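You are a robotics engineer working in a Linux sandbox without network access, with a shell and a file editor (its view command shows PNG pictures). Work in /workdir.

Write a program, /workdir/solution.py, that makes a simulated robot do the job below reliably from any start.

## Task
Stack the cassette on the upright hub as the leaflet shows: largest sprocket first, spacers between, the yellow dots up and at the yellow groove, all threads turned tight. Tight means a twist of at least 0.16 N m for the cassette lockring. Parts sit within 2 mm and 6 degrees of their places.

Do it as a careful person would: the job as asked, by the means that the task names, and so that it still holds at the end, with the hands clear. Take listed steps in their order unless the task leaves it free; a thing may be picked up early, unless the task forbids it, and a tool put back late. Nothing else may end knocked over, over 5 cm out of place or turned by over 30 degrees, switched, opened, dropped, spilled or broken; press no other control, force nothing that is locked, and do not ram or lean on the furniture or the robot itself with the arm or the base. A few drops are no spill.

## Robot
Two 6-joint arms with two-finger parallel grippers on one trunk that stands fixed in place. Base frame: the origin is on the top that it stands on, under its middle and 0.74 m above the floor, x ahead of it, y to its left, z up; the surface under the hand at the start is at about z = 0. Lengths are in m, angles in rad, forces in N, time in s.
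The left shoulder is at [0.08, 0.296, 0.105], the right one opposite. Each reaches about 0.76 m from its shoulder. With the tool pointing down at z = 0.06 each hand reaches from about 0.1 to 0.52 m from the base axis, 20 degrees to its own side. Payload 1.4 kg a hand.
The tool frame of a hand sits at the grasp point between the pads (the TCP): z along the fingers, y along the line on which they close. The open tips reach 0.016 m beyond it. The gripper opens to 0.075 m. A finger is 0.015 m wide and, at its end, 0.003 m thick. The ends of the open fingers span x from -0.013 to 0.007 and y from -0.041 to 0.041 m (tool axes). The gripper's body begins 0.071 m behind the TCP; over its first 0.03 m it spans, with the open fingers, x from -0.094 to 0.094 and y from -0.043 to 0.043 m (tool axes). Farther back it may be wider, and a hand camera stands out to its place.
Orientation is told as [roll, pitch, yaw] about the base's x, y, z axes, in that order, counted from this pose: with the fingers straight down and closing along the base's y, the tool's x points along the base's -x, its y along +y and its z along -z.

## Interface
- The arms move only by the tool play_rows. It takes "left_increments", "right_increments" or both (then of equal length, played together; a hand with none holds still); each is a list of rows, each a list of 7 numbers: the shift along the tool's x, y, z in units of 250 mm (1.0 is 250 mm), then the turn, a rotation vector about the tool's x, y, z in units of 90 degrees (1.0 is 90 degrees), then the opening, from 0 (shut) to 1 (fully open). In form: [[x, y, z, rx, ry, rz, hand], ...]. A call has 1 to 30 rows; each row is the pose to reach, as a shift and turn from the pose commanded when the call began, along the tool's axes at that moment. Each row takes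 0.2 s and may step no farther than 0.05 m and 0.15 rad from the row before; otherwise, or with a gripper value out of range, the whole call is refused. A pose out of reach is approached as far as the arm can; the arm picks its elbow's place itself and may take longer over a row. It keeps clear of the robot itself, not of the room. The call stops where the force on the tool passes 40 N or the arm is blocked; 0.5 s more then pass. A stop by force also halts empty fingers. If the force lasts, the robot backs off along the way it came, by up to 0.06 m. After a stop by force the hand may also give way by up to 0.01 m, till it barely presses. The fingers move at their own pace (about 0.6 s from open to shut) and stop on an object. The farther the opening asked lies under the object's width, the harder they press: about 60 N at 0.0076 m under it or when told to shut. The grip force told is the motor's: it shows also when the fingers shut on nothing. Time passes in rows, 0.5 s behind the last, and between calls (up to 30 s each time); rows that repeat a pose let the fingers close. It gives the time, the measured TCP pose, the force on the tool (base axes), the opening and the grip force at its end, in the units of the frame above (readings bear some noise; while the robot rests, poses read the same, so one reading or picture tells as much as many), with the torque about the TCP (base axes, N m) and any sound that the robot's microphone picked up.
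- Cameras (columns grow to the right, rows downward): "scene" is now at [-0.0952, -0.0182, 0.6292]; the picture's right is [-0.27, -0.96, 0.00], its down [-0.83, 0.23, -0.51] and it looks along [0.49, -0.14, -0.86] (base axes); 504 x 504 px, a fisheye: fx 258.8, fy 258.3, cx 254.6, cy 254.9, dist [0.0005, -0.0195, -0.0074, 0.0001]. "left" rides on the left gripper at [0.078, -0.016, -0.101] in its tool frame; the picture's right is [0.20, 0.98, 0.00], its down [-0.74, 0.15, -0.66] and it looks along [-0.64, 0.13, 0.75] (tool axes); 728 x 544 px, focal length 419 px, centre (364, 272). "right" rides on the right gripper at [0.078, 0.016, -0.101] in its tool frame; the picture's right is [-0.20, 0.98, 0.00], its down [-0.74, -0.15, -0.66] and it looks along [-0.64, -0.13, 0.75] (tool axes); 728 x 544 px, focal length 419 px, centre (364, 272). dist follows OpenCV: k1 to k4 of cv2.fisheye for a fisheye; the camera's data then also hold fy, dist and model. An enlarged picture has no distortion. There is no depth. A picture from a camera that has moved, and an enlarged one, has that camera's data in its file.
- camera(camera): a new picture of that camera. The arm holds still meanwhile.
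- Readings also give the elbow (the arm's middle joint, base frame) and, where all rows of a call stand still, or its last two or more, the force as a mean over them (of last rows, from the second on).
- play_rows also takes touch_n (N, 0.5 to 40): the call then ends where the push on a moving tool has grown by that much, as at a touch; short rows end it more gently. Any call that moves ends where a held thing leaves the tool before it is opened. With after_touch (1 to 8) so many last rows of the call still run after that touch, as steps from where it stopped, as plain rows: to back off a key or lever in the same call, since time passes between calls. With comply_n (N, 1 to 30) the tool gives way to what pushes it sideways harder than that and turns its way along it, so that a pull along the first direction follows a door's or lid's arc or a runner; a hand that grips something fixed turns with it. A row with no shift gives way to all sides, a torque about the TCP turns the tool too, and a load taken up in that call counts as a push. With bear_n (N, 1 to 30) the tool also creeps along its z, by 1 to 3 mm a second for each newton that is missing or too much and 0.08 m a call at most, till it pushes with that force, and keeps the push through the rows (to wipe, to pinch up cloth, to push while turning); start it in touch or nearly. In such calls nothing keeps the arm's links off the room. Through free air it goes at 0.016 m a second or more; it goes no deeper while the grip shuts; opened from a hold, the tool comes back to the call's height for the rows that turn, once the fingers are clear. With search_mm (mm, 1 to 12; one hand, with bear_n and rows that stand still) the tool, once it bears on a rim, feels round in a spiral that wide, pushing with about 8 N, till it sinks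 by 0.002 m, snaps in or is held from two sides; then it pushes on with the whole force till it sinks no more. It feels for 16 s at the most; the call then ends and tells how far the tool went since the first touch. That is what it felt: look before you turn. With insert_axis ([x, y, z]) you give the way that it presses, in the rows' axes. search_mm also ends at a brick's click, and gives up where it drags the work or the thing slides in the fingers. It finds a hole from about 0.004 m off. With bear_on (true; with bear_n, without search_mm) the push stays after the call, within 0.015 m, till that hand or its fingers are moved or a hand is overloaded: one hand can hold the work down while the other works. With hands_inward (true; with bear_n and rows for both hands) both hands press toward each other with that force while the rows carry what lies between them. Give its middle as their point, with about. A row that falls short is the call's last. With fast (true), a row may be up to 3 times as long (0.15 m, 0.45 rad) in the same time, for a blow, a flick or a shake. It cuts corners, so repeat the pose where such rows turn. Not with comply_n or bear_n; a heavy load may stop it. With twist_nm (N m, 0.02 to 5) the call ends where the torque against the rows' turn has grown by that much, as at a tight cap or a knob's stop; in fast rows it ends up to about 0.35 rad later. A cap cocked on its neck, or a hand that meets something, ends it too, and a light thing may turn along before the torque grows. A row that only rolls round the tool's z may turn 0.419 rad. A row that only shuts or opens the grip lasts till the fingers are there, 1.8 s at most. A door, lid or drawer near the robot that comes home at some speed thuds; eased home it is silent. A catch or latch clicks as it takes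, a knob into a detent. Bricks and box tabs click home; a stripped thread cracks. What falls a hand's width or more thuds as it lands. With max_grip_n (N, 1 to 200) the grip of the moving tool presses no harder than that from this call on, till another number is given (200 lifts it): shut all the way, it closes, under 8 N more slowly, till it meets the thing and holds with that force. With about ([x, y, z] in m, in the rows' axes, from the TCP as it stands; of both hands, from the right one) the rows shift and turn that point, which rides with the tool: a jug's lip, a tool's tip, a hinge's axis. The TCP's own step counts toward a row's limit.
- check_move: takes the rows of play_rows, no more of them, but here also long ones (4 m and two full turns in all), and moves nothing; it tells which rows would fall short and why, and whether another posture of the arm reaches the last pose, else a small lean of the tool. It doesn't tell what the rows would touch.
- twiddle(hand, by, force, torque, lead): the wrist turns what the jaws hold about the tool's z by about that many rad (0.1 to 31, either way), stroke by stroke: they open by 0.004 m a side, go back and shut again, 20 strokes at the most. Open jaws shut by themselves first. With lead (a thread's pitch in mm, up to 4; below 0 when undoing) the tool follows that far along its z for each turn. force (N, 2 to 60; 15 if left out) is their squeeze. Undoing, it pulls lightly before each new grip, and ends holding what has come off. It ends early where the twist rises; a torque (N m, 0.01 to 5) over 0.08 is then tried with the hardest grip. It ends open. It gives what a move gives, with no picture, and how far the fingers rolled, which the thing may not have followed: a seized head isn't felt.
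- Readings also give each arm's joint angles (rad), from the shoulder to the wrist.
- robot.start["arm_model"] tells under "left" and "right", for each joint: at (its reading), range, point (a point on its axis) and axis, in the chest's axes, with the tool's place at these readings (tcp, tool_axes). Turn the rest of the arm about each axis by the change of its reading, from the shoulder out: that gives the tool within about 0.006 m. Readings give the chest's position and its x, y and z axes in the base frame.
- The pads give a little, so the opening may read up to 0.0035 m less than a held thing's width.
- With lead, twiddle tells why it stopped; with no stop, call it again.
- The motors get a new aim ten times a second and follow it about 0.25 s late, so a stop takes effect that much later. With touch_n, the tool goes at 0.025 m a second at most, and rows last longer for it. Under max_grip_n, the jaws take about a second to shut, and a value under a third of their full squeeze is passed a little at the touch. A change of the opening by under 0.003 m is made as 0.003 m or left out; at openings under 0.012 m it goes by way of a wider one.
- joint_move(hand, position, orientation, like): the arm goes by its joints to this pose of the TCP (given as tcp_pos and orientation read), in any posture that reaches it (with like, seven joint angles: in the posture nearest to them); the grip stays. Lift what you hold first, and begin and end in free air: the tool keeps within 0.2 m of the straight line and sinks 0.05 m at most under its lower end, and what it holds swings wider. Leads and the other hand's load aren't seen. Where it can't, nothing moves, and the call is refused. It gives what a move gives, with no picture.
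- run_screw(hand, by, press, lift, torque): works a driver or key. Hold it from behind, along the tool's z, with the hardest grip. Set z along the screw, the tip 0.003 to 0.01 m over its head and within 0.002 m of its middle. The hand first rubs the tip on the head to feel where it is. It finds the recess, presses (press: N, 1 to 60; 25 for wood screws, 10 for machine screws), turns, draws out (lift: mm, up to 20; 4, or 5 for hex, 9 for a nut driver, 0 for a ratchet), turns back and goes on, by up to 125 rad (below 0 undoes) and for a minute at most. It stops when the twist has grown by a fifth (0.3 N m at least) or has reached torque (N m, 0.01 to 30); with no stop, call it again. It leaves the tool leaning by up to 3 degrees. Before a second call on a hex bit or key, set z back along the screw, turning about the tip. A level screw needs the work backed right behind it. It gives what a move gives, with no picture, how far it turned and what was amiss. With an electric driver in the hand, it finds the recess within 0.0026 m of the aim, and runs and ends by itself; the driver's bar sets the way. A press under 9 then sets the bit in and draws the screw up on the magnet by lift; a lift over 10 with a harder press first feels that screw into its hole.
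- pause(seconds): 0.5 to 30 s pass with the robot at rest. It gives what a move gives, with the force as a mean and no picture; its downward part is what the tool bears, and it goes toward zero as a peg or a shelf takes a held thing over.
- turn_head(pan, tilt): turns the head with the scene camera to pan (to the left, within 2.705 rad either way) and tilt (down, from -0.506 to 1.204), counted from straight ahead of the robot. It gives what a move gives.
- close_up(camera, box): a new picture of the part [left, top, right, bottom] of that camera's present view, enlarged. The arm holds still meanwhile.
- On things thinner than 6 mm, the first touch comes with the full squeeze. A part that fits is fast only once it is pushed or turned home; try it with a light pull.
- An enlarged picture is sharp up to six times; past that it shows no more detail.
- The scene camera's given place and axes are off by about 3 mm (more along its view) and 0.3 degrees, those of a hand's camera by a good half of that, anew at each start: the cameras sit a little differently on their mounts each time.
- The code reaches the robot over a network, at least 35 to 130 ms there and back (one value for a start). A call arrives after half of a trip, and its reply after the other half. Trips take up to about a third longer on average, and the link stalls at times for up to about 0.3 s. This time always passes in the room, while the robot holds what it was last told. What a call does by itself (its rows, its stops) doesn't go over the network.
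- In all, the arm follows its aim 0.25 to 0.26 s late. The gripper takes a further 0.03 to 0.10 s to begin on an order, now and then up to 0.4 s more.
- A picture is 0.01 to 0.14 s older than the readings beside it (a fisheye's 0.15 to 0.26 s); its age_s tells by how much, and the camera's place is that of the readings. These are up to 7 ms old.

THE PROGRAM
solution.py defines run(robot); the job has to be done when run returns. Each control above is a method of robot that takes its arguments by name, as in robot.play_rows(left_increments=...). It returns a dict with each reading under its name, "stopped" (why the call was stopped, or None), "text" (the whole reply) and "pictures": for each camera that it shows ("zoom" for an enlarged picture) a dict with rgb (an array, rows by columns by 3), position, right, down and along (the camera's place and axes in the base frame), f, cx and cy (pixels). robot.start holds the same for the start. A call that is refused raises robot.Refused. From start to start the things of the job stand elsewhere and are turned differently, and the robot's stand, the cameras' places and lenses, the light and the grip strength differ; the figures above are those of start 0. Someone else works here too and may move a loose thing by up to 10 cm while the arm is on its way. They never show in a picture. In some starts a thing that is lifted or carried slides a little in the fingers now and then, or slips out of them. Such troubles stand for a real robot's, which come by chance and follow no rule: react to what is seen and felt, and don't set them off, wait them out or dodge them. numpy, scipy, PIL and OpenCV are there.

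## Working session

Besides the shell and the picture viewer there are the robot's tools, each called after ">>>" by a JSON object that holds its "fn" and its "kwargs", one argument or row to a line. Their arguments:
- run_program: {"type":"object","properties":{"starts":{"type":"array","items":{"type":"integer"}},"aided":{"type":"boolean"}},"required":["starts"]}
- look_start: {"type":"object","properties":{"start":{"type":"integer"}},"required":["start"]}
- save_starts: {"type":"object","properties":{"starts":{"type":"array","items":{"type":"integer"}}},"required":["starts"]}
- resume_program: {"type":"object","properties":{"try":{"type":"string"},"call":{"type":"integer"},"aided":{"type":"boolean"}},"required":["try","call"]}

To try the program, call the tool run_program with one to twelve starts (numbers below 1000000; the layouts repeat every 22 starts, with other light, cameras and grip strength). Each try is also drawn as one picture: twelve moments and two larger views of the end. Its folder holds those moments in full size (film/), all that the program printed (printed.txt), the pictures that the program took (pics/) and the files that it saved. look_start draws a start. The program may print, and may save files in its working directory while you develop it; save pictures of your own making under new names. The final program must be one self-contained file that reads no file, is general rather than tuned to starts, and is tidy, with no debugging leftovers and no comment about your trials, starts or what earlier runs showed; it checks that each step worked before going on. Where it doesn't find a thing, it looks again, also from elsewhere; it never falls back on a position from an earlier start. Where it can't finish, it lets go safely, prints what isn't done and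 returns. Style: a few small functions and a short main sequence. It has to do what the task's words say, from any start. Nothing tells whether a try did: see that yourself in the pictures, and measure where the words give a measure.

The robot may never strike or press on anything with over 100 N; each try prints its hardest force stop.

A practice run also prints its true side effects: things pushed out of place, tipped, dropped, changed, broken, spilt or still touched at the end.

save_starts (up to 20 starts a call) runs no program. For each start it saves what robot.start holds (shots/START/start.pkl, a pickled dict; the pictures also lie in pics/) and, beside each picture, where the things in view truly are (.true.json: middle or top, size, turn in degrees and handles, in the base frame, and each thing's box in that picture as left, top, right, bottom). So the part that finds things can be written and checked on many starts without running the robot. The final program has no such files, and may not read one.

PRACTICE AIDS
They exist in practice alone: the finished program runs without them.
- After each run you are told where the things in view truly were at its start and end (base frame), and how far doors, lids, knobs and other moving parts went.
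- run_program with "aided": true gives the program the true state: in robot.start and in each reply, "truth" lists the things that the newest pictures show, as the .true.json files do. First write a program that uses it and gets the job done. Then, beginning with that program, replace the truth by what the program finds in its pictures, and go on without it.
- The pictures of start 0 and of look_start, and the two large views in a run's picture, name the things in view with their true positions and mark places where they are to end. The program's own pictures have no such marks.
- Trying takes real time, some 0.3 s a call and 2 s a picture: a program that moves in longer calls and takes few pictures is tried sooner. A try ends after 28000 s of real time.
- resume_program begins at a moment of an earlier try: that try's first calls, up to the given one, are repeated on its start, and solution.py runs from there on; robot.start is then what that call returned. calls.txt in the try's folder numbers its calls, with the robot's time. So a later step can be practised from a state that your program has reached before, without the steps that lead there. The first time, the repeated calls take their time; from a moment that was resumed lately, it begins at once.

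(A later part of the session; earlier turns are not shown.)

```bash
cd /workdir; cat src/h_rack.py src/b_arm.py
```

```text
# ---------------------------------------------------------------- calibrating an arm

def direction(arm, point, aside, elevation):
    """From the point up toward the arm's shoulder, turned aside by that angle."""
    x, y, _ = arm.base - point
    return polar(np.cos(elevation), np.arctan2(y, x) + aside) + np.sin(elevation) * Z


def fitted_error(arm, hub, sightings):
    def misses(error):
        tools = [links(arm.base + error[6:], q + error[:6])[-1] for q, _, _ in sightings]
        return np.concatenate([weight @ untwist(inv(tool @ seen) @ hub) for tool, (_, seen, weight) in zip(tools, sightings)]
                              + [error / ERROR_SPREAD])
    return optimize.least_squares(misses, arm.error, x_scale=ERROR_SPREAD, loss="soft_l1").x


def calibrate(bench, arm):
    """Finds the arm's errors from three looks at the hub, so that it has the hub where the head sees it."""
    middle, sightings = bench.hub[:3, 3] - 0.01 * Z, []
    for aside, elevation in ((0, 0.9), (0.9, 0.6), (-0.9, 0.6), (0, 0.5), (0.5, 1.0), (-0.5, 1.0)):
        arm.travel(arm.vantage(middle, direction(arm, middle, aside, elevation), 0.17))
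        view = arm.look(middle, 0.09 if sightings else 0.14)
        fit = view.find(cap_model(), hub_model(), bench.hub, 0.03, [0.008] * 3 + [0.03 if sightings else 0.08] * 3)
        if fit.share > 0.5:
            doubt = inv(fit.firmness) + np.diag(np.square([0.0005] * 3 + [0.012] * 3))
            sightings.append((joints(arm.base, arm.reading), inv(arm.tool) @ fit.place, inv(np.linalg.cholesky(doubt))))
            arm.error = fitted_error(arm, bench.hub, sightings)
        if len(sightings) == 3:
            return
    raise Trouble(f"the {arm.hand} camera does not find the hub")


# ---------------------------------------------------------------- taking a sprocket from the rack

def dot_turns(view, part, T, reach):
    """T, turned by up to reach teeth either way, and how yellow the dot's place is for each turn."""
    turns = T @ turn(Z, np.arange(-reach, reach + 1) * 2 * np.pi / part.teeth)
    return turns, sample(view.tint("dot"), view.pixels((turns @ dot_place(part.teeth))[:, None, :3, 3])).ravel()


def by_dot(view, part, T, guess, reach):
    """A sprocket's rim fits as well some teeth farther round; its dot tells which turn is right, or else the guess."""
    pitch = 2 * np.pi / part.teeth
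    turns, yellow = dot_turns(view, part, T @ turn(Z, pitch * np.rint(heading(inv(T) @ guess) / pitch)), reach)
    return turns[yellow.argmax() if yellow.max() > yellow[reach] + 0.08 else reach]


def by_face(view, part, T):
    """For a sprocket that may lie either way up: where no dot shows, it is taken to be on the other face."""
    facing = T @ turn(Y, np.pi * ((inv(T) @ view.place)[2, 3] < 0))
    turns, yellow = dot_turns(view, part, facing, part.teeth // 2)
    part.dot_known = yellow.max() > np.median(yellow) + 0.08
    return turns[yellow.argmax()] if part.dot_known else facing @ turn(Y, np.pi)


def spot_racked(bench, arm, part, near):
    """The pose of a sprocket in its slot, seen from close to the tool pose near."""
    guess = bench.slot(part) @ turn(Z, part.rolled)
    arm.travel(arm.vantage(guess[:3, 3], bench.rack[:3, :3] @ (-0.5, 0, 1), 0.1 + 1.6 * part.radius, near=near), FULL_OPENING)
    view, model = arm.look(guess[:3, 3], 2 * part.radius + 0.04), sprocket_model(part.teeth, guess[2, :3])
    fit = best_fit(view.find(mark, model, guess, 0.02, [0.006] * 3 + [0.03, 0.03, 0.15]) for mark in (part.mark, model[:1]))
    if fit.share < 0.48:
        raise Trouble(f"{part.name} is not seen in the rack")
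    return by_dot(view, part, fit.place, guess, 2)


def plumb(part, T):
    """T, tipped about the sprocket's foot till it stands upright."""
    foot = pose(-part.radius * X)
    return T @ foot @ turn(Y, -np.arctan2(T[2, 2], T[2, 0])) @ inv(foot)


def pinch(arm, part, place, grip):
    arm.travel(place @ drawn_back(part, grip), PINCH_OPENING)
    arm.move(place @ grip, 0.012, rest=1)
    arm.settle(place @ grip, height=0.0012)
    arm.grip(0)
    arm.relax()
    if not 0.0003 < arm.width < 0.003:
        raise Trouble(f"the fingers have missed {part.name}")


def pinch_racked(arm, part, slot, grip):
    """Pinches a sprocket and stands it up, since it would wedge where it leans; gives the slot's pose as felt."""
    pinch(arm, part, slot, grip)
    slot = plumb(part, arm.tool @ inv(grip))
    arm.move(slot @ grip, 0.004)
    return slot


def roll_in_slot(arm, part, slot, grip, angle):
    """Turns a pinched sprocket just clear of the slot's floor, and lets it stand again."""
    down = slot @ turn(Z, angle)
    arm.follow([*lifted(slot, 0.005) @ turn(Z, np.linspace(0, angle, int(abs(angle) / 0.1) + 2)) @ grip] + [down @ grip] * 2)
    part.rolled += angle
    arm.grip(PINCH_OPENING)
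    arm.move(down @ drawn_back(part, grip), 0.012)


def lift_from_slot(bench, arm, part, slot, grip):
    """Step by step, as the arm sags under the sprocket."""
    way = slot @ out_of_slot(part, SLOT_LEANS[room_to_lift(arm, part, slot, grip).argmax()]) @ grip
    try:
        for step in way[1:]:
            arm.move(arm.lag @ step, 0.004)
            arm.settle(step, 0.003, 0.003)
    except Trouble:
        arm.barred.append(arm.inverse(way[0]))
        arm.move(way[0], 0.005)
        raise
    bench.racked = [other for other in bench.racked if other is not part]
    arm.take(part, turn(Z, -part.rolled) @ grip, way)


def rise_from_rack(arm):
    """Takes the held sprocket's foot straight up, so that it can't catch on the rack; the hand tips as its wrist needs."""
    foot = pose(arm.held[:3, 3] - arm.part.radius * Z)
    moves = np.c_[np.tile(0.03 * Z, (1000, 1)), RANDOM.normal(0, 0.2, (1000, 3))]
    ways = np.array([foot @ twist(share * moves) @ inv(foot) @ arm.tool for share in (0.25, 0.5, 0.75, 1)])
    rooms = np.minimum(arm.room(arm.inverse(ways)), ENOUGH_ROOM)
    chosen = np.argmax(rooms.mean(0) + rooms.min(0) - 0.01 * norm(moves[:, 3:], axis=1))
    if rooms[:, chosen].min() > 0:
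        arm.follow(arm.lag @ ways[:, chosen])


def fetch_racked(bench, part):
    """A hand looks before it grips, and the plan is made anew after each look."""
    seen = {}
    for _ in range(30):
        arm, grip, angle = plan_pinch(bench, part)
        arm.other.park()
        if arm not in seen:
            seen[arm] = spot_racked(bench, arm, part, bench.slot(part) @ drawn_back(part, grip))
            bench.note_racked(part, seen[arm])
            continue
        bench.note_racked(part, seen[arm])
        slot = pinch_racked(arm, part, seen[arm] @ turn(Z, -part.rolled), grip)
        if not angle:
            lift_from_slot(bench, arm, part, slot, grip)
            return rise_from_rack(arm)
        roll_in_slot(arm, part, slot, grip, angle)
        seen = {}
    raise Trouble(f"{part.name} could not be turned in the rack")


# ---------------------------------------------------------------- taking a part that lies flat

TILTS = twist(np.c_[np.zeros((12, 3)), polar(np.tile((0.25, 0.5), 6), np.arange(12) * np.pi / 6)])


def spot_flat(arm, part, guess, reach):
    """The pose of a part that faces the camera, even if it hangs askew; a ring keeps the turn of the guess."""
    view, shifts = arm.look(guess[:3, 3], 2 * part.radius + 2 * reach), [reach / 4] * 3
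    fit = view.find(part.rim, part.rim, guess, reach, shifts + [0.03, 0.03, 0.06])
    if fit.share < 0.48:
        fit = best_fit(view.find(part.rim, part.rim, tilted, reach, shifts + [0.12] * 3) for tilted in [guess, *guess @ TILTS])
    if fit.share < 0.43:
        raise Trouble(f"{part.name} is not seen in its place")
    if part.teeth:
        T = by_dot(view, part, fit.place, guess, part.teeth // 2) if part.dot_known else by_face(view, part, fit.place)
        return view.fit(part.model, T, shifts + [0.03, 0.03, 0.06]).place
    return fit.place @ turn(Z, heading(inv(fit.place) @ guess))


def grip_edges(arm, part, T):
    """Lightly at first: the soft joints may still creep, and a hard grip that sits too high would flip the part."""
    for _ in range(4):
        with contextlib.suppress(Trouble):
            arm.settle(T)
        arm.follow([arm.tool] * 2, part.span - 0.003)
        if abs(arm.tool - T)[2, 3] < 0.001:
            break
        arm.grip(part.span + 0.008)
    arm.grip(0)
    arm.relax()
    if not part.fits(arm.width):
        raise Trouble(f"the fingers have missed {part.name}")


def approach(arm, part, place, grip):
    close = place @ clear_of(part, grip, 0.008)
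    arm.follow([*line(arm.aim, close, 0.01), *line(close, place @ grip, 0.004)])


def hover_over(bench, part, place):
    """Looks at a part from where its grip begins, and plans anew if it lies otherwise; gives its pose and the plan."""
    for _ in range(4):
        arm, grip, turned = plan_edge_grip(bench, part, place)
        arm.other.park()
        arm.travel(place @ clear_of(part, grip), part.span + 0.008)
        guess, place = place, spot_flat(arm, part, place, 0.022)
        if norm(untwist(inv(guess) @ place)[3:]) < 0.15:
            return place, arm, grip, turned
    raise Trouble(f"{part.name} is not seen clearly")


def lift_out(arm, part, hold):
    way = lifted(arm.aim, np.arange(6) * 0.006)
    arm.take(part, hold, way)
    arm.follow(way[1:])


def fetch_flat(bench, part):
    """After a miss the fingers go a little deeper."""
    guess = bench.board @ part.peg if part.loose is None else part.loose
    place, arm, grip, turned = hover_over(bench, part, guess)
    if part.loose is None and place[2, 2] > np.cos(0.1):
        bench.board = moved(bench.board, (place - guess)[:3, 3])
    place, part.misses = lifted(place, -0.0008 * min(part.misses, 2)), part.misses + 1
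    if not lies_flat(part, place):
        approach(arm, part, place, grip)
        grip_edges(arm, part, place @ grip)
    elif part.peg is None:
        prop_on_rack(bench, arm, part, place, grip)
        raise Trouble(f"{part.name} lies too flat for a firm grip")
    else:
        catch_rim(arm, part, place @ grip)
    lift_out(arm, part, turned @ grip)


# ---------------------------------------------------------------- an arm

FULL_OPENING = 0.075
ROW_UNITS = np.repeat([0.25, np.pi / 2], 3)
NO_ERROR, ERROR_SPREAD = np.zeros(9), np.r_[np.radians([1, 0.4, 0.4, 1, 1, 5]), 0.01, 0.01, 0.01]
PARKED = {"left": (1.8, -0.3, 1.5, 0.5, 0, 0), "right": (-2.0, 0.2, 1.1, 0.6, 0, 0)}
WRIST_SLACK = np.array([0, 0, 0, 0.06, 0.086, 0])
TRUNK = Solid(pose(0.035 * X) @ turn(Y, -0.37), [0, 0, 0.7], 0.034)
OUT_OF_SIGHT = (-2.45, 1.0, 0.6, -1.0, 0, 0)
SHOULDER_BALLS, FINGER_BALLS = 2, len(finger_balls(0))


class Arm:
    """Takes and gives true poses: the readings are corrected by joint offsets and a shift of the base."""

    def __init__(self, robot, hand, obstacles):
        self.robot, self.hand, self.obstacles = robot, hand, obstacles
        self.side = 1 if hand == "left" else -1
        self.base = np.array([0.06, 0.3 * self.side, 0.105])
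        self.error = NO_ERROR
        self.reply = robot.start
        self.told = self.reading
        self.opening = min(self.width, FULL_OPENING)
        self.part, self.hold, self.span, self.way_back = None, np.eye(4), 0.0, None
        self.other, self.barred = None, []
        self.picture, self.mount, self.clearest = None, None, -1.0

    def find_fingers(self):
        """The fingertips show where the hand's camera truly sits; the clearest picture of them counts."""
        self.picture = self.robot.camera(camera=self.hand)["pictures"][self.hand]
        view, model, T = View(self.picture), finger_model(self.width), self.reading
        starts = view.ranked(model, T, moved(T, RANDOM.normal(0, 0.0025, (6000, 3))), 0.0005)[:12]
        fit = best_fit(view.fit(model, start, [0.002] * 3 + [0.0001, 0.0001, 0.003], T) for start in starts)
        if fit.share > self.clearest:
            self.mount, self.clearest = pose(-(inv(T) @ fit.place)[:3, 3]) @ inv(T) @ camera_pose(self.picture), fit.share

    @property
    def reading(self):
        axes = Rotation.from_euler("xyz", self.reply[self.hand + "_orientation"]).as_matrix()
        return pose(self.reply[self.hand + "_tcp_pos"], axes) @ DOWN

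    @property
    def width(self):
        return self.reply[self.hand + "_gripper_width"]

    @property
    def tool(self):
        return self.corrected(self.reading)

    @property
    def aim(self):
        return self.corrected(self.told)

    @property
    def held(self):
        """The pose of the part in the hand; hold is the tool's pose in that part's frame."""
        return self.tool @ inv(self.hold)

    @property
    def lag(self):
        return self.aim @ inv(self.tool)

    def forward(self, q):
        return links(self.base + self.error[6:], q + self.error[:6])[-1]

    def inverse(self, T):
        return joints(self.base + self.error[6:], T) - self.error[:6]

    def corrected(self, reading):
        return self.forward(joints(self.base, reading))

    def balls(self, q, width, error):
        """The balls round upper arm, forearm with wrist, camera, and hand with fingers."""
        upper, fore, wrist, tool = links(self.base + error[6:], q + error[:6])
        return (carried(upper, UPPER_BALLS), np.concatenate([carried(fore, FORE_BALLS), carried(wrist, WRIST_BALLS)], -2),
                carried(tool, camera_balls(self.side)), carried(tool, np.r_[HAND_BALLS, finger_balls(width)]))

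    def body(self, error):
        return np.concatenate(self.balls(self.inverse(self.tool), max(self.width, self.opening), error))

    def load(self, q):
        """The balls round the held part, if there is one."""
        return [carried(self.forward(q) @ inv(self.hold), self.part.balls())] if self.part else []

    def room_to_robot(self, q, width, load):
        """The robot keeps clear of itself by its readings, so the arm's errors don't count here."""
        upper, fore, camera, grip = self.balls(q, width, NO_ERROR)
        grip = np.concatenate([grip, *load], -2)
        plate, whole = Solid(pose(self.base * (1, 1, 0)), [0.034, 0.093, 0.049]), np.concatenate([upper, fore, camera, grip], -2)
        gaps = [TRUNK.gap(whole), post(self.other.base, 0.06, 0, 0.14).gap(whole), norm(fore[:, -1, :2] - self.base[:2], axis=-1) - 0.08]
        for balls, margin in ((camera, 0.002), (grip, 0.011)):
            gaps += [plate.gap(balls) - margin, gap_between(balls, upper) - margin]
        return np.min(gaps, 0)

    def room(self, q, width=None, near=()):
        """The least distance to anything, with 0.1 rad to a joint's end counting as 0.02 m.

        The fingers may touch the obstacles that are named in near."""
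        q, width = np.asarray(q), width or max(self.width, self.opening)
        play = np.minimum(q - LOW, HIGH - q)
        inside = (play + WRIST_SLACK).min(-1) > 0
        room = np.where(inside, 0.005 + np.maximum(0.15 * play, 0.05 * play).min(-1), -0.01)
        if not inside.any():
            return room
        q = q[inside]
        load = [] if near else self.load(q)
        whole = np.concatenate([*self.balls(q, width, self.error), *load], -2)[:, SHOULDER_BALLS:]
        spare_reach = (UPPER_ARM + FOREARM) / 8 * (q[:, 2] - BEND) ** 2
        gaps = [room[inside], spare_reach, self.room_to_robot(q, width, load)]
        gaps += [0.06 * norm(q - barred, axis=-1) for barred in self.barred]
        gaps += [solid.gap(whole[:, :-FINGER_BALLS] if name in near else whole) for name, solid in self.obstacles()]
        if not near:
            other, as_read = self.other, np.concatenate(self.balls(q, width, NO_ERROR), -2)
            gaps.append(gap_between(whole, np.concatenate([other.body(other.error), *other.load(other.inverse(other.tool))])) - 0.015)
            gaps.append(gap_between(as_read, other.body(NO_ERROR)) - 0.005)
        room[inside] = np.min(gaps, 0)
        return room

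    def reachable(self, poses):
        """The joint angles for the poses; where the wrist can't bend that far, the tool leans outward."""
        for _ in range(6):
            q = self.inverse(poses)
            excess = np.maximum(q[:, 3] - HIGH[3] + 0.004, 0)
            poses = pose(poses[:, :3, 3]) @ twist(np.c_[0 * q[:, :3], polar(excess / 2, q[:, 0] - np.pi / 2)]) @ pose(axes=poses[:, :3, :3])
        return q

    def rows(self, poses, opening):
        steps = untwist(inv(self.told) @ poses) / ROW_UNITS
        return {self.hand + "_increments": [[*map(float, step), float(opening / FULL_OPENING)] for step in steps]}

    def play(self, poses, opening=None, **options):
        """Moves through the poses; gives the reason if it ended early."""
        self.opening = self.opening if opening is None else opening
        poses = links(self.base, self.reachable(np.array([*line(self.aim, poses[0], 0.048, 0.145)[:-1], *poses])))[-1]
        for i in range(0, len(poses), 30):
            try:
                self.reply = self.robot.play_rows(**self.rows(poses[i:i + 30], self.opening), **options)
                reason = self.reply["stopped"] or "out of reach" * ("out of reach" in self.reply["text"])
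            except self.robot.Refused:
                self.reply, reason = self.robot.pause(seconds=0.5), "refused"
            self.told = poses[i:i + 30][-1]
            if reason:
                self.aim_anew()
                return reason
        return ""

    def aim_anew(self):
        """After a call that ended early, the commanded pose is set to the measured one."""
        self.told = self.reading
        if "now the measured" not in self.reply["text"]:
            with contextlib.suppress(self.robot.Refused):
                self.reply = self.robot.joint_move(hand=self.hand, position=self.reply[self.hand + "_tcp_pos"],
                                                   orientation=self.reply[self.hand + "_orientation"])

    def follow(self, poses, opening=None, **options):
        reason = self.play(poses, opening, **options)
        if self.part and ("left the tool" in reason or self.width < max(self.span - 0.005, 0.0002)):
            self.part = None
            raise Dropped
        if reason:
            self.barred.append(self.inverse(self.tool))
            raise Trouble(f"the {self.hand} arm was held up")

    def move(self, T, step=0.02, opening=None, rest=0):
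        self.follow([*line(self.aim, T, step)] + [T] * rest, opening)

    def grip(self, opening):
        self.follow([self.aim] * 2, opening, max_grip_n=200)

    def take(self, part, hold, way):
        """Notes the part that the tool has taken out by that way."""
        self.part, self.hold, self.span, self.way_back = part, hold, self.width, way[::-1] @ inv(hold)
        part.taken, part.loose = True, None

    def relax(self):
        """Aims at where the tool is, so that it stops pushing."""
        self.move(self.tool)

    def settle(self, T, across=0.001, height=0.0006):
        """Aims beyond T by what the soft joints fall short of it; since they stick and slip, that may take some tries."""
        for _ in range(8):
            miss = untwist(inv(self.tool) @ T)
            if (abs(T - self.tool)[:3, 3] < (across, across, height)).all() and norm(miss[3:]) < 0.015:
                return
            if norm((self.tool - self.aim)[:3, 3] / (0.013, 0.013, 0.022)) > 1:
                raise Trouble(f"the {self.hand} hand touches something")
            self.move(self.aim @ twist(0.8 * miss), 0.01)

    def clear_ways(self, starts, ends, tight):
        """Which straight ways in joint space keep their distance; near the tight places less of it will do."""
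        clear = np.ones(len(starts), bool)
        for parts in ((0.25, 0.5, 0.75, 1), np.arange(1, 32, 2) / 32, np.arange(1, 64, 2) / 64):
            q = starts[clear, None] + (ends - starts)[clear, None] * np.array(parts)[:, None]
            need = np.min([room - 0.003 + 0.04 * norm(q - place, axis=-1) for place, room in tight], 0)
            clear[clear] = (self.room(q) > np.minimum(0.018, need)).all(-1)
            if not clear.any():
                break
        return clear

    def route(self, start, goal):
        """Grows ways from both ends till two of them can be joined."""
        tight, trees = [(end, self.room(end)) for end in (start, goal)], ([[start]], [[goal]])
        tried = np.zeros((0, 0), bool)
        for _ in range(40):
            tips = [np.array([way[-1] for way in tree]) for tree in trees]
            lengths = [np.array([norm(np.diff(way, axis=0), axis=1).sum() for way in tree]) for tree in trees]
            cost = np.add.outer(*lengths) + norm(tips[0][:, None] - tips[1], axis=-1)
            tried = np.pad(tried, [(0, now - before) for now, before in zip(cost.shape, tried.shape)])
            cost = np.where(tried, np.inf, cost * RANDOM.uniform(1, 1.3, cost.shape))
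            i, j = np.unravel_index(np.argsort(cost, None)[:80], cost.shape)
            tried[i, j] = True
            for k in np.flatnonzero(self.clear_ways(tips[0][i], tips[1][j], tight)):
                return trees[0][i[k]] + trees[1][j[k]][::-1]
            for tree, own, far in zip(trees, tips, (goal, start)):
                parents, spread = RANDOM.integers(len(tree), size=60), RANDOM.uniform(0.1, 0.7, (60, 1))
                vias = own[parents] + RANDOM.uniform(0, 0.4, (60, 1)) * (far - own[parents])
                vias += spread * (RANDOM.normal(size=(60, 6)) - [0, 0.7, 0, 0, 0, 0])
                tree += [tree[parents[k]] + [vias[k]] for k in np.flatnonzero(self.clear_ways(own[parents], vias, tight))]
        raise Trouble(f"the {self.hand} arm finds no free way")

    def travel(self, T, opening=None):
        """Goes to T round the obstacles."""
        self.opening = self.opening if opening is None else opening
        way = self.route(self.inverse(self.aim), self.inverse(T))
        poses = []
        for a, b in zip(way, way[1:]):
            if norm(b - a) > 1e-6:
                fine = self.forward(np.linspace(a, b, 101))
                steps = untwist(inv(fine[:-1]) @ fine[1:])
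                rows = np.maximum(norm(steps[:, :3], axis=1) / 0.046, norm(steps[:, 3:], axis=1) / 0.14).max() * 100
                poses += [*self.forward(np.linspace(a, b, int(rows) + 2)[1:]), self.forward(b)]
        self.follow(poses or [T])

    def rise(self):
        """Takes the fingers straight up, leaning the hand outward so that the wrist can follow."""
        T, parts = self.aim, np.arange(1, 9) / 8
        across = turn(Z, self.inverse(T)[0])[:3, 1]
        self.follow(pose(T[:3, 3] + np.outer(parts, 0.16 * Z)) @ turn(across, -0.8 * parts) @ pose(axes=T[:3, :3]))

    def parked(self, posture=None):
        return self.inverse(self.aim)[0] * self.side > abs((posture or PARKED[self.hand])[0]) - 0.2

    def park(self, posture=None):
        if not self.parked(posture):
            self.travel(self.forward(np.array(posture or PARKED[self.hand])))

    def look(self, point=None, size=None):
        """A picture from the hand's camera, enlarged to a square of that size round the point."""
        if point is None:
            picture = self.robot.camera(camera=self.hand)["pictures"][self.hand]
        else:
            picture = enlarge(self.robot, self.hand, self.picture, self.tool @ self.mount, point, size)
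        axes = self.reading[:3, :3].T @ camera_pose(picture)[:3, :3]
        return View(picture, self.tool @ pose(self.mount[:3, 3], axes))

    def vantage(self, point, toward, distance, spread=0.2, near=None):
        """A free tool pose from which the camera sees the point between the fingers, from about the direction toward."""
        n = 6000
        away = unit(unit(toward) + RANDOM.normal(0, spread, (n, 3)))
        far = distance * RANDOM.uniform(0.85, 1.5, n)
        aside = turn(Y, RANDOM.uniform(-0.08, 0.08, n)) @ turn(X, RANDOM.uniform(-0.32, -0.18, n))
        across = unit(np.cross(away, RANDOM.normal(size=(n, 3))))
        cameras = pose(point + away * far[:, None], np.stack([across, np.cross(across, away), -away], -1)) @ aside
        tools = cameras @ inv(self.mount)
        q = self.inverse(tools)
        room = self.room(q)
        near = self.inverse(self.aim if near is None else near)
        cost = norm(away - unit(toward), axis=1) + 0.5 * far / distance + 0.15 * norm(q - near, axis=1)
        sight = np.r_[point, 0] + np.c_[away * far[:, None], np.zeros(n)][:, None] * np.linspace(0.15, 1, 8)[:, None]
        cost += 40 * np.maximum(0.04 - room, 0) + 30 * np.maximum(0.05 - gap_between(sight, self.other.body(self.other.error)[:-FINGER_BALLS]), 0)
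        if room[cost.argmin()] < 0.015:
            raise Trouble(f"the {self.hand} camera can't get there")
        return tools[cost.argmin()]
```

```bash
cd /workdir; cat src/i_hub.py; cat tmp/sol_jug.py | head -120
```

```text
# ---------------------------------------------------------------- putting a part on the hub

PUSH, ON_RIM, ASTRIDE = 0.006, 0.0006, 0.038


def wiggle(arm, goal, radius, dither, circles):
    """Takes the held part to goal while it circles and turns to and fro, since it sticks under a plain push."""
    share = np.arange(1, 10 * circles + 1) / (10 * circles)
    start, angle = arm.aim @ inv(arm.hold), 2 * np.pi * circles * share
    way = start @ twist(np.outer(np.minimum(share * circles, 1), untwist(inv(start) @ goal)))
    radii = radius * np.sqrt(abs(np.sin(np.pi * share)))
    arm.follow(way @ pose(polar(radii, angle)) @ turn(Z, dither * np.sin(2 * angle)) @ arm.hold)


def height_over(arm, hub):
    return (inv(hub) @ arm.held)[2, 3]


def lower(arm, hub, height):
    """Takes the held part down the hub's axis, and takes up the soft joints' lag on the way."""
    for above in (0.009, 0.005, 0.002, 0):
        arm.move(arm.lag @ lifted(hub, height + above) @ arm.hold, 0.006, rest=1)


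def slip_on(arm, hub, depth):
    """Works the held part down the hub to that depth; gives the height that it got to.

    While the part rests on the hub's rim, the circles grow and are kept round the middle."""
    height, stuck = 0.003, 0
    lower(arm, hub, height)
    lag, push = arm.lag, PUSH
    while height > depth and stuck < (1 if height < min(depth + 0.006, -0.004) else 4):
        wiggle(arm, lag @ lifted(hub, height - push), 0.001 * (1 + stuck), 0.025 + 0.008 * stuck, 1 + stuck)
        before, height = height, height_over(arm, hub)
        stuck, on_rim = 0 if height < before - 0.002 else stuck + 1, height > -0.001
        lag, push = moved(lag, (hub - arm.held)[:3, 3] * (on_rim, on_rim, 0)), PUSH - 0.002 * on_rim
    return height


def find_hub_again(bench, view):
    model = bench.hub_model()
    fit = view.find(model, model, bench.hub, 0.012, [0.004] * 3 + [0.02] * 3)
    if fit.share < 0.28:
        raise Trouble("the hub is not seen")
    return fit.place


def watchers(bench, idle):
    """Ways to look at the hub: from the head and, if it finds a place for that, from the idle hand."""
    top = bench.hub[:3, 3]
    try:
        idle.travel(idle.vantage(top, direction(idle, top, 0, 0.85), 0.3, 0.35))
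        error = bench.hub @ inv(find_hub_again(bench, idle.look(top - 0.02 * Z, 0.17)))
    except Trouble:
        idle.park()
        return [bench.look]

    def look(point, size):
        view = idle.look(point, size)
        return View(view.picture, error @ view.place)
    return [bench.look, look]


def seen_pinch(arm, looks, guess, height_doubt):
    """The hold as the watchers see it; each of them is in doubt about the distance."""
    part, firmness, pull = arm.part, np.diag(np.array([0.01, 0.01, height_doubt, 0.1, 0.1, 0.1]) ** -2), np.zeros(6)
    for look in looks:
        view = look(guess[:3, 3], 2 * part.radius + 0.05)
        fit = view.find(part.model, part.model, guess, 0.02, [0.003] * 3 + [0.05, 0.05, 0.04])
        if fit.share > 0.4:
            depth = np.r_[0.01 * (inv(guess) @ view.place)[:3, 3], 0, 0, 0]
            weight = inv(inv(fit.firmness) + np.outer(depth, depth) + np.diag(np.repeat([0.0003, 0.005], 3) ** 2))
            firmness, pull = firmness + weight, pull + weight @ untwist(inv(guess) @ by_dot(view, part, fit.place, guess, 2))
    if not pull.any():
        raise Trouble(f"{part.name} is not seen in the hand")
    return inv(guess @ twist(np.linalg.solve(firmness, pull))) @ arm.tool


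def swung_pinch(arm, looks):
    """The hold of a sprocket that has swung round the fingertips."""
    part, tips = arm.part, pose((arm.hold @ pose(0.012 * Z))[:3, 3])
    guesses, found = arm.held @ tips @ turn(Z, np.arange(-1.6, 1.6, 0.1)) @ inv(tips), []
    for look in looks:
        view = look((arm.held @ tips)[:3, 3], 4 * part.radius)
        found += [(view, view.find(part.rim, part.rim, guess, 0.012, [0.003] * 3 + [0.05] * 3), guess) for guess in guesses]
    view, fit, guess = max(found, key=lambda candidate: candidate[1].share)
    if fit.share < 0.4:
        raise Trouble(f"{part.name} is not seen in the hand")
    return inv(by_dot(view, part, view.at_height(fit.place, guess[2, 3]), guess, 4)) @ arm.tool


def put_on_pinched(bench, arm):
    """The hand's own camera sees a pinched sprocket edge on, so the other cameras line it up."""
    part, hub = arm.part, bench.hub
    arm.travel(lifted(hub, HIGH_HOVER) @ arm.hold)
    looks = watchers(bench, arm.other)
    arm.move(arm.lag @ lifted(hub, 0.02) @ arm.hold, rest=2)
    try:
        arm.hold = seen_pinch(arm, looks, arm.held, 0.003)
    except Trouble:
        arm.move(lifted(arm.aim, HIGH_HOVER - 0.02), rest=2)
        arm.hold = swung_pinch(arm, looks)
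        raise
    for _ in range(4):
        if slip_on(arm, hub, part.seat + 0.005) < -0.007:
            return
        arm.move(lifted(arm.aim, PUSH / 2), rest=2)
        arm.hold = seen_pinch(arm, looks, lifted(arm.held, ON_RIM - height_over(arm, hub)), 0.0005)
        arm.move(lifted(arm.aim, 0.014), 0.005)
    raise Trouble(f"{part.name} does not go on the hub")


def leave_pinched(bench, arm):
    """Lets the sprocket slide down the last bit, and draws the fingers off it by the roomiest way."""
    part, down, arm.part = arm.part, level(arm.held), None
    arm.follow(lifted(down, np.array([0.002, 0.004, 0.004])) @ arm.hold, 0.012)
    ways = lifted(down, 0.004) @ drawn_back(part, arm.hold, np.array([0, 0.4, -0.4, 0.8, -0.8]))
    arm.move(ways[least_room(arm, [ways], 0.012, "hub").argmax()], 0.006)


def line_up(bench, arm):
    """Goes over the hub and looks at it and the held part with the hand's camera; gives the hub's pose."""
    part = arm.part
    arm.travel(lifted(bench.hub, HOVER + 0.006 * part.threaded) @ arm.hold)
    view = arm.look(bench.hub[:3, 3] + 0.008 * Z, 0.11)
    held = view.find(part.mark, part.model, arm.held, 0.005, [0.002] * 3 + [0.04, 0.04, 0.06])
    if held.share < 0.35:
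        raise Trouble(f"{part.name} is not seen in the hand")
    unturned = turn(Z, 0 if part.teeth else heading(inv(held.place) @ arm.held))
    arm.hold = inv(held.place @ unturned) @ arm.tool
    return find_hub_again(bench, view)


def feel_rim(arm, hub):
    """The height that the held part reads when it is set down beside the middle, on the hub's rim."""
    lower(arm, moved(hub, 0.004 * X), 0.004)
    arm.move(lifted(arm.aim, -0.003 - PUSH), 0.003, rest=1)
    height = height_over(arm, hub)
    arm.move(lifted(arm.aim, 0.014), 0.005)
    return height


def let_go(arm, rise):
    arm.part = None
    arm.relax()
    arm.grip(min(arm.width + 0.01, FULL_OPENING))
    arm.move(lifted(arm.aim, rise), 0.008)


def put_on_by_edge(bench, arm):
    part, hub = arm.part, line_up(bench, arm)
    rim = feel_rim(arm, hub) if part.seat > -0.008 else ON_RIM
    on = rim - np.clip(-0.4 * part.seat, 0.0013, 0.0045)
    if slip_on(arm, hub, min(on, rim + part.seat)) > on:
        raise Trouble(f"{part.name} does not go on the hub")


def leave_edges(bench, arm):
    let_go(arm, 0.012 - arm.part.seat)


def is_seated(bench, part):
    """Whether the head sees the part lie level in its place; its height follows from its being on the hub's axis."""
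    guess, model = lifted(bench.hub, part.seat), beside_hub(part.model, -part.seat)
    view = bench.look(guess[:3, 3], 2 * part.radius + 0.05)
    fit = view.find(model, model, guess, 0.008, [0.002] * 3 + [0.03, 0.03, 0.02])
    sight, off = fit.place[:3, 3] - view.place[:3, 3], (fit.place - guess)[:3, 3]
    height = off[2] - sight[2] * (off[:2] @ sight[:2]) / (sight[:2] @ sight[:2])
    return fit.share > 0.35 and height < 0.0025 and fit.place[2, 2] > np.cos(0.09)


def rub_home(bench, part):
    """Rubs a part that hangs on the hub with a fingertip on each side of the hub."""
    grips = edge_grip(*grid(AROUND, LEANS), 0)
    poses = [lifted(bench.hub, height) @ grips for height in (HOVER + 0.006, part.seat)]
    rooms = np.array([least_room(arm, poses, ASTRIDE, "hub") for arm in bench.arms])
    hand, grip = best(rooms + RANDOM.uniform(0, 0.003, len(grips)) - 0.03 * abs(grips[:, 2, 0] + 0.4))
    arm = bench.arms[hand]
    arm.hold = grips[grip]
    arm.other.park()
    arm.travel(lifted(bench.hub, HOVER) @ arm.hold, ASTRIDE)
    slip_on(arm, find_hub_again(bench, arm.look(bench.hub[:3, 3], 0.11)), part.seat)
    lift_off(bench, arm)


# ---------------------------------------------------------------- the lockring

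ON_THREAD, LEAD, TIGHT = 0.008, 0.00106, 0.35


def stroke(bench, arm):
    """Turns the held lockring clockwise as far as the hand can go; tells whether the twist has stopped it."""
    span = free_turn(room_at_hub(bench, arm, arm.part, turn(Z, -STROKE) @ arm.hold))
    angles = np.linspace(0, span, int(span / 0.05) + 2)[1:]
    way = lifted(arm.aim @ inv(arm.hold), -angles * LEAD / (2 * np.pi)) @ turn(Z, -angles)
    reason = arm.play(way @ arm.hold, twist_nm=TIGHT)
    if reason and "torque" not in reason:
        raise Trouble("the hand was held up at the lockring")
    return bool(reason)


def turn_back(arm, hub, hold, height):
    angles = np.linspace(heading(inv(hub) @ arm.aim @ inv(hold)), 0, 20)
    arm.follow(lifted(hub, height) @ turn(Z, angles) @ hold)


def start_thread(bench, arm):
    """Presses the lockring on the hub, gives it a first turn, and pulls to feel whether the thread has taken it."""
    hub = line_up(bench, arm)
    lower(arm, hub, ON_THREAD + 0.0025)
    wiggle(arm, arm.lag @ lifted(hub, ON_THREAD - 0.004), 0.001, 0, 1)
    if stroke(bench, arm):
        turn_back(arm, hub, arm.hold, ON_THREAD)
        raise Trouble("the lockring jams on its thread")
    low = arm.tool
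    arm.move(lifted(arm.aim, (low - arm.aim)[2, 3] + 0.007), 0.003, rest=1)
    if (arm.tool - low)[2, 3] > 0.003:
        raise Trouble("the lockring does not catch its thread")
    arm.move(low, 0.003)


def tighten(bench, arm):
    """Stroke by stroke, till the twist has stopped two in a row; the fingers grip high, clear of the sprocket below."""
    part, hold, stops = arm.part, lifted(arm.hold, 0.0018), 0
    ring = pose(arm.held[:3, 3], bench.hub[:3, :3])
    for _ in range(60):
        with contextlib.suppress(Trouble):
            let_go(arm, 0.003)
            if stops == 2:
                return arm.move(lifted(arm.aim, 0.02), 0.008)
            turn_back(arm, ring, hold, 0.003)
            ring = level(spot_flat(arm, part, ring, 0.008))
            arm.move(ring @ hold, 0.004)
            grip_edges(arm, part, ring @ hold)
            arm.part, arm.hold, arm.barred = part, inv(ring) @ arm.tool, []
            stops = stops + 1 if stroke(bench, arm) else 0
    raise Trouble("the lockring does not get tight")
import sys; sys.path.insert(0,'/workdir')
from dev import *
import traceback,json
NAMES={14:'fourteen tooth sprocket',12:'twelve tooth sprocket',11:'eleven tooth sprocket',0:'cassette lockring'}
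rng=np.random.default_rng();T0=time.time();LIMIT,HARD=1150,1450
_fetch=main.fetch;done={}
def fetch(b,part):
    _fetch(b,part)
    if done.get(part.name,0)<1:
        done[part.name]=done.get(part.name,0)+1;arm=holder(b);got=[];arm.follow=lambda poses,*a,**k:got.extend(poses)
        try: arm.travel(lifted(b.hub,HIGH_HOVER)@arm.hold)
        except Trouble: pass
        finally: del arm.follow
        k=int(rng.integers(0,max(2,min(len(got)-5,6))))
        if k: arm.follow(got[:k])
        else: arm.move(moved(arm.aim,np.r_[rng.normal(0,0.008,2),0]))
        note('DROP',part.name,'row',k,'of',len(got),mm(arm.held));arm.part=None;arm.play([arm.aim]*2,min(arm.width+0.012,0.075));raise Dropped
main.fetch=fetch
def wrap(name):
    f=getattr(main,name)
    def fl(b,part):
        r=f(b,part);t=S.truth.get(NAMES[part.teeth])
        note('LOOSE',name[5:9],None if r is None else ((r[:3,3]*1000).round(),round(np.degrees(np.arccos(r[2,2])))),'dot',part.dot_known,t and (t['centre'],t['tilt']));checkpoint(f'l{S.n}',b);return r
    setattr(main,name,fl)
wrap('find_loose');wrap('find_leaning')
_bs=main.beside_stack
def bs(b,view,part,points):
    ok=_bs(b,view,part,points);eye=view.place[:3,3];d=unit(points-eye)
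    for p in b.racked: ok=ok&(norm(np.cross(b.slot(p)[:3,3]-eye,d),axis=-1)>p.radius+0.004)
    return ok
main.beside_stack=bs
_g=Rec.__getattr__
def _limited(s,name):
    if time.time()-T0>HARD and name in('play_rows','camera','close_up'): raise RuntimeError('time')
    return _g(s,name)
Rec.__getattr__=_limited
def run(robot):
    b=Bench(Rec(robot));S.keep=False
    prepare(b)
    small=[b.parts[i] for i in (14,16,18)];ring=b.parts[19]
    for p in b.racked: p.model=p.mark=p.rim=p.outline=None
    z=SHOULDER
    for p in small: p.seat=z+(COLLAR if p.teeth==11 else PLATE/2);z+=PLATE
    b.parts=small+[ring];order=list(b.parts)
    if rng.random()<0.5: order=[ring]+small
    for part in order:
        if time.time()-T0>LIMIT: break
        try:
            if part is not ring: stack(b,part);continue
            for _ in range(3):
                try:
                    main.fetch(b,part);arm=ready_holder(b);note('STACKED (ready)',part.name)
                    T=lifted(b.board@part.peg,0.004)@turn(Z,AROUND)@arm.hold;T=T[arm.room(arm.inverse(T),None,('board',)).argmax()]
                    arm.other.park();arm.travel(lifted(T,0.03));arm.move(T,0.005);let_go(arm,0.03);part.loose=None;break
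                except Dropped: is_home(b,part)
        except Exception as e:
            note('TROUBLE',repr(e),[(x.name,x.lineno) for x in traceback.extract_tb(e.__traceback__) if x.name not in('g','<lambda>','retry')][1:]);checkpoint('end',b)
            if isinstance(e,RuntimeError) and 'time' in str(e): return
            for a in b.arms: draw_back(a)
```

```bash
cd /workdir; ls runs/082_start530 | head; grep -nE "^(20[3-9]|21[01]) " runs/082_start530/printed.txt | cut -c1-220; grep -nE "^(13[8-9]|14[0-4]) " runs/082_start525/printed.txt | cut -c1-220
```

```text
calls.txt
ck_end.pkl
ck_l133.pkl
ck_l203.pkl
ck_l241.pkl
ck_l279.pkl
ck_l316.pkl
ck_l355.pkl
ck_l395.pkl
ck_l458.pkl
```

```bash
cd /workdir; ls runs/082_start530; sed -n 203,213p runs/082_start530/calls.txt | cut -c1-260; cat dev.py | head -80
```

```text
calls.txt
ck_end.pkl
ck_l133.pkl
ck_l203.pkl
ck_l241.pkl
ck_l279.pkl
ck_l316.pkl
ck_l355.pkl
ck_l395.pkl
ck_l458.pkl
ck_l494.pkl
ck_l529.pkl
ck_l564.pkl
ck_l63.pkl
f001_find_hub.jpg
f002_find_hub.jpg
f003_calibrate.jpg
f004_calibrate.jpg
f005_calibrate.jpg
f006_calibrate.jpg
f007_calibrate.jpg
f008_calibrate.jpg
f009_spot_flat.jpg
f010_spot_flat.jpg
f011_sighting.jpg
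f012_sighting.jpg
f013_sighting.jpg
f014_sighting.jpg
f015_sighting.jpg
f016_sighting.jpg
f017_sighting.jpg
f018_sighting.jpg
f019_sighting.jpg
f020_sighting.jpg
f021_sighting.jpg
f022_sighting.jpg
f023_spot_flat.jpg
f024_spot_flat.jpg
f025_sighting.jpg
f026_sighting.jpg
f027_sighting.jpg
f028_sighting.jpg
f029_sighting.jpg
f030_sighting.jpg
f031_sighting.jpg
f032_sighting.jpg
f033_sighting.jpg
f034_sighting.jpg
f035_sighting.jpg
f036_sighting.jpg
f037_spot_flat.jpg
f038_spot_flat.jpg
f039_line_up.jpg
f040_find_hub_again.jpg
f041_is_seated.jpg
f042_spot_flat.jpg
f043_spot_flat.jpg
f044_sighting.jpg
f045_sighting.jpg
f046_sighting.jpg
f047_sighting.jpg
f048_sighting.jpg
f049_sighting.jpg
f050_sighting.jpg
f051_sighting.jpg
f052_sighting.jpg
f053_sighting.jpg
f054_sighting.jpg
f055_sighting.jpg
f056_spot_flat.jpg
f057_spot_flat.jpg
f058_sighting.jpg
f059_sighting.jpg
f060_sighting.jpg
f061_sighting.jpg
f062_sighting.jpg
f063_sighting.jpg
f064_sighting.jpg
f065_sighting.jpg
f066_sighting.jpg
f067_sighting.jpg
f068_sighting.jpg
f069_sighting.jpg
f070_spot_flat.jpg
f071_spot_flat.jpg
f072_sighting.jpg
f073_sighting.jpg
f074_sighting.jpg
f075_sighting.jpg
f076_sighting.jpg
f077_sighting.jpg
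f078_sighting.jpg
f079_sighting.jpg
f080_sighting.jpg
f081_sighting.jpg
f082_sighting.jpg
f083_sighting.jpg
f084_spot_flat.jpg
f085_spot_flat.jpg
f086_sighting.jpg
f087_sighting.jpg
f088_sighting.jpg
f089_sighting.jpg
f090_sighting.jpg
f091_sighting.jpg
f092_sighting.jpg
f093_sighting.jpg
f094_sighting.jpg
f095_sighting.jpg
f096_sighting.jpg
f097_sighting.jpg
f098_spot_flat.jpg
f099_spot_flat.jpg
f100_sighting.jpg
f101_sighting.jpg
f102_sighting.jpg
f103_sighting.jpg
f104_sighting.jpg
f105_sighting.jpg
f106_sighting.jpg
f107_sighting.jpg
f108_sighting.jpg
f109_sighting.jpg
f110_sighting.jpg
f111_sighting.jpg
f112_spot_flat.jpg
f113_spot_flat.jpg
f114_sighting.jpg
f115_sighting.jpg
f116_sighting.jpg
f117_sighting.jpg
f118_sighting.jpg
f119_sighting.jpg
f120_sighting.jpg
f121_sighting.jpg
f122_sighting.jpg
f123_sighting.jpg
f124_sighting.jpg
f125_sighting.jpg
f126_spot_flat.jpg
f127_spot_flat.jpg
f128_sighting.jpg
f129_sighting.jpg
f130_sighting.jpg
f131_sighting.jpg
f132_sighting.jpg
f133_sighting.jpg
f134_sighting.jpg
f135_sighting.jpg
f136_sighting.jpg
f137_sighting.jpg
f138_sighting.jpg
f139_sighting.jpg
f140_spot_flat.jpg
f141_spot_flat.jpg
f142_sighting.jpg
f143_sighting.jpg
f144_sighting.jpg
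f145_sighting.jpg
f146_sighting.jpg
f147_sighting.jpg
f148_sighting.jpg
f149_sighting.jpg
f150_sighting.jpg
f151_sighting.jpg
f152_sighting.jpg
f153_sighting.jpg
f154_spot_flat.jpg
f155_spot_flat.jpg
f156_sighting.jpg
f157_sighting.jpg
f158_sighting.jpg
f159_sighting.jpg
f160_sighting.jpg
f161_sighting.jpg
f162_sighting.jpg
f163_sighting.jpg
f164_sighting.jpg
f165_sighting.jpg
f166_sighting.jpg
f167_sighting.jpg
f168_spot_flat.jpg
f169_spot_flat.jpg
f170_sighting.jpg
f171_sighting.jpg
f172_sighting.jpg
f173_sighting.jpg
f174_sighting.jpg
f175_sighting.jpg
f176_sighting.jpg
f177_sighting.jpg
f178_sighting.jpg
f179_sighting.jpg
f180_sighting.jpg
f181_sighting.jpg
f182_spot_flat.jpg
f183_spot_flat.jpg
film
film.png
log.txt
pics
printed.txt
solution.py
203 271.1 s close_up
204 280.8 s play_rows
205 283.2 s play_rows
206 283.3 s close_up
207 284.8 s play_rows
208 285.5 s play_rows
209 286.3 s play_rows
210 287.1 s play_rows
211 287.9 s play_rows
212 289.1 s play_rows
213 290.6 s play_rows
"""dev harness: logging, overlays, checkpoints"""
import sys; sys.path.insert(0,'/workdir')
import main,pickle,time,os,glob,inspect
from main import *
np.set_printoptions(precision=2,suppress=True,linewidth=220)
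class S: n=0;t=0;pic=0;truth={};keep=True;t0=time.time()
def note(*a): print(f'[{S.n} {S.t:.0f}s {time.time()-S.t0:.0f}r]',*a,file=open('log.txt','a'))
def mm(T): 
    v=untwist(T);return f'{(v[:3]*1000).round(1)} {np.degrees(v[3:]).round(1)}'
class Rec:
    def __init__(s,robot): s.r=robot;s.start=robot.start;s.Refused=robot.Refused;s.see(robot.start)
    def see(s,r):
        for t in r.get('truth',[]) or []: S.truth[t.get('name')]=t
    def __getattr__(s,name):
        if name.startswith('__'): raise AttributeError(name)
        f=getattr(s.r,name)
        def g(**k):
            try: r=f(**k)
            except s.Refused as e: note('  !! REFUSED',name,str(e)[:200]);raise
            S.n+=1;S.t=r.get('time',S.t);s.see(r)
            if name=='play_rows' and 'out of reach' in r['text']: note('  !!',[l for l in r['text'].split('\n') if 'out of reach' in l])
            snd=[l for l in r['text'].split('\n') if 'sound' in l or 'heard' in l]
            if r.get('stopped') or snd: note('  !!',name,r.get('stopped'),snd)
            return r
        return g
    def __reduce__(s): return (int,())
_fit=View.fit
def overlay(view,model,Ts):
    im=cv2.cvtColor(view.picture['rgb'],cv2.COLOR_RGB2BGR).copy()
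    for T,c in zip(Ts,((255,128,0),(0,0,255))):
        for name,e in model:
            for u,v in view.outline(e,T)[1].clip(-999,3000): cv2.circle(im,(int(round(u*8)),int(round(v*8))),6,c,-1,cv2.LINE_AA,3)
    return im
def report(self,model,guess,f):
    g=guess.reshape(-1,4,4);g=g[len(g)//2]
    S.last=(self,f);who=inspect.stack()[2].function;S.pic+=1
    note(f'f{S.pic:03d}',who,'share',round(f.share,2),'off',mm(inv(g)@f.place),'at',(f.place[:3,3]*1000).round(1))
    cv2.imwrite(f'f{S.pic:03d}_{who}.jpg',overlay(self,model,[g,f.place]),[1,90])
    if S.keep: pickle.dump((dict(self.picture,rgb=cv2.imencode('.png',self.picture['rgb'])[1]),self.place,guess,f.place),open(f'f{S.pic:03d}.pkl','wb'))
def fit(self,model,guess,*a,**k):
    f=_fit(self,model,guess,*a,**k)
    if not S.inside and inspect.stack()[2].function!='best_fit' and inspect.stack()[1].function!='<genexpr>': report(self,model,guess,f)
    return f
def find(self,mark,model,guess,*a,**k):
    S.inside=True;f=_find(self,mark,model,guess,*a,**k);S.inside=False
    report(self,model,guess,f)
    return f
_find=View.find;S.inside=False
View.fit=fit;View.find=find
def state(a,msg=''):
    note(msg,a.hand,'P',(a.tool[:3,3]*1000).round(1),'lag',((a.tool[:3,3]-a.aim[:3,3])*1000).round(1),np.degrees(untwist(a.tool@inv(a.aim))[3:]).round(1),'F',a.reply[a.hand+'_wrist_force'],'w',round(a.width*1000,1),a.reply[a.hand+'_gripper_force'])
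import copyreg,types
def checkpoint(name,bench,**extra):
    ms=[(p.model,p.mark,p.rim,p.outline) for p in bench.parts]
    for p in bench.parts: p.model=p.mark=p.rim=p.outline=None
    pickle.dump((S.n,S.pic,bench,extra),open(f'ck_{name}.pkl','wb'));note('CHECKPOINT',name,'call',S.n)
    for p,m in zip(bench.parts,ms): p.model,p.mark,p.rim,p.outline=m
def restore(robot,run,name):
    path=sorted(glob.glob(f'/workdir/runs/{run}*/ck_{name}.pkl'))[0]
    S.n,S.pic,bench,extra=pickle.load(open(path,'rb'));bench.robot=robot
    for a in bench.arms: a.robot=robot;a.__dict__.setdefault('barred',[]);a.__dict__.setdefault('part',None);a.__dict__.setdefault('hold',np.eye(4));a.__dict__.setdefault('span',0)
    for p,q in zip(bench.parts,cassette()): p.__dict__.update(dict(q.__dict__,rolled=p.rolled,loose=getattr(p,'loose',None)))
    return bench,extra
def spy(name):
    if not hasattr(main,name): return
    f=getattr(main,name)
    def g(*a,**k):
        t=time.time();r=f(*a,**k)
        if name=='plan_pinch':
            arm,grip,angle=r;back=-grip[:3,2];tip=(grip@pose(0.016*Z))[:3,3]
            note('plan',a[1].teeth,arm.hand,'from',round(np.degrees(np.arctan2(back[1],back[0]))),'tip',round(np.degrees(np.arctan2(tip[1],tip[0]))),'side',round(grip[2,1]),'turn',round(np.degrees(angle)),'rolled',round(np.degrees(a[1].rolled),1),round(time.time()-t,1))
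        elif name=='plan_edge_grip':
            arm,grip,T=r;note('plan',a[1].name,arm.hand,'lean',round(np.degrees(np.arccos(-grip[2,2]))),'head',round(np.degrees(np.arctan2(grip[1,2],grip[0,2]))),'turn',round(np.degrees(heading(T))),round(time.time()-t,1))
        elif name=='find_loose': note('loose',None if r is None else mm(r))
        elif name=='plan_hand_over': note('offer',mm(r[0]),'grip',mm(r[1]),'hub room',room_at_hub(a[0],a[1].other,a[1].part,r[1]).round(4),round(time.time()-t,1))
        elif name=='slip_on': note('slip_on ->',round(r*1000,1),'depth',round(a[2]*1000,1))
        elif name=='stroke': note('stroke',r,'part',mm(inv(a[0].hub)@a[1].held),'M',a[1].reply[a[1].hand+'_ft_torque'],'w',round(a[1].width*1000,1))
        elif name=='feel_rim': note('rim',round(r*1000,1))
        elif name=='wiggle':
            arm,grip=a[0],a[0].hold;hub=inspect.stack()[1].frame.f_locals.get('hub')
```

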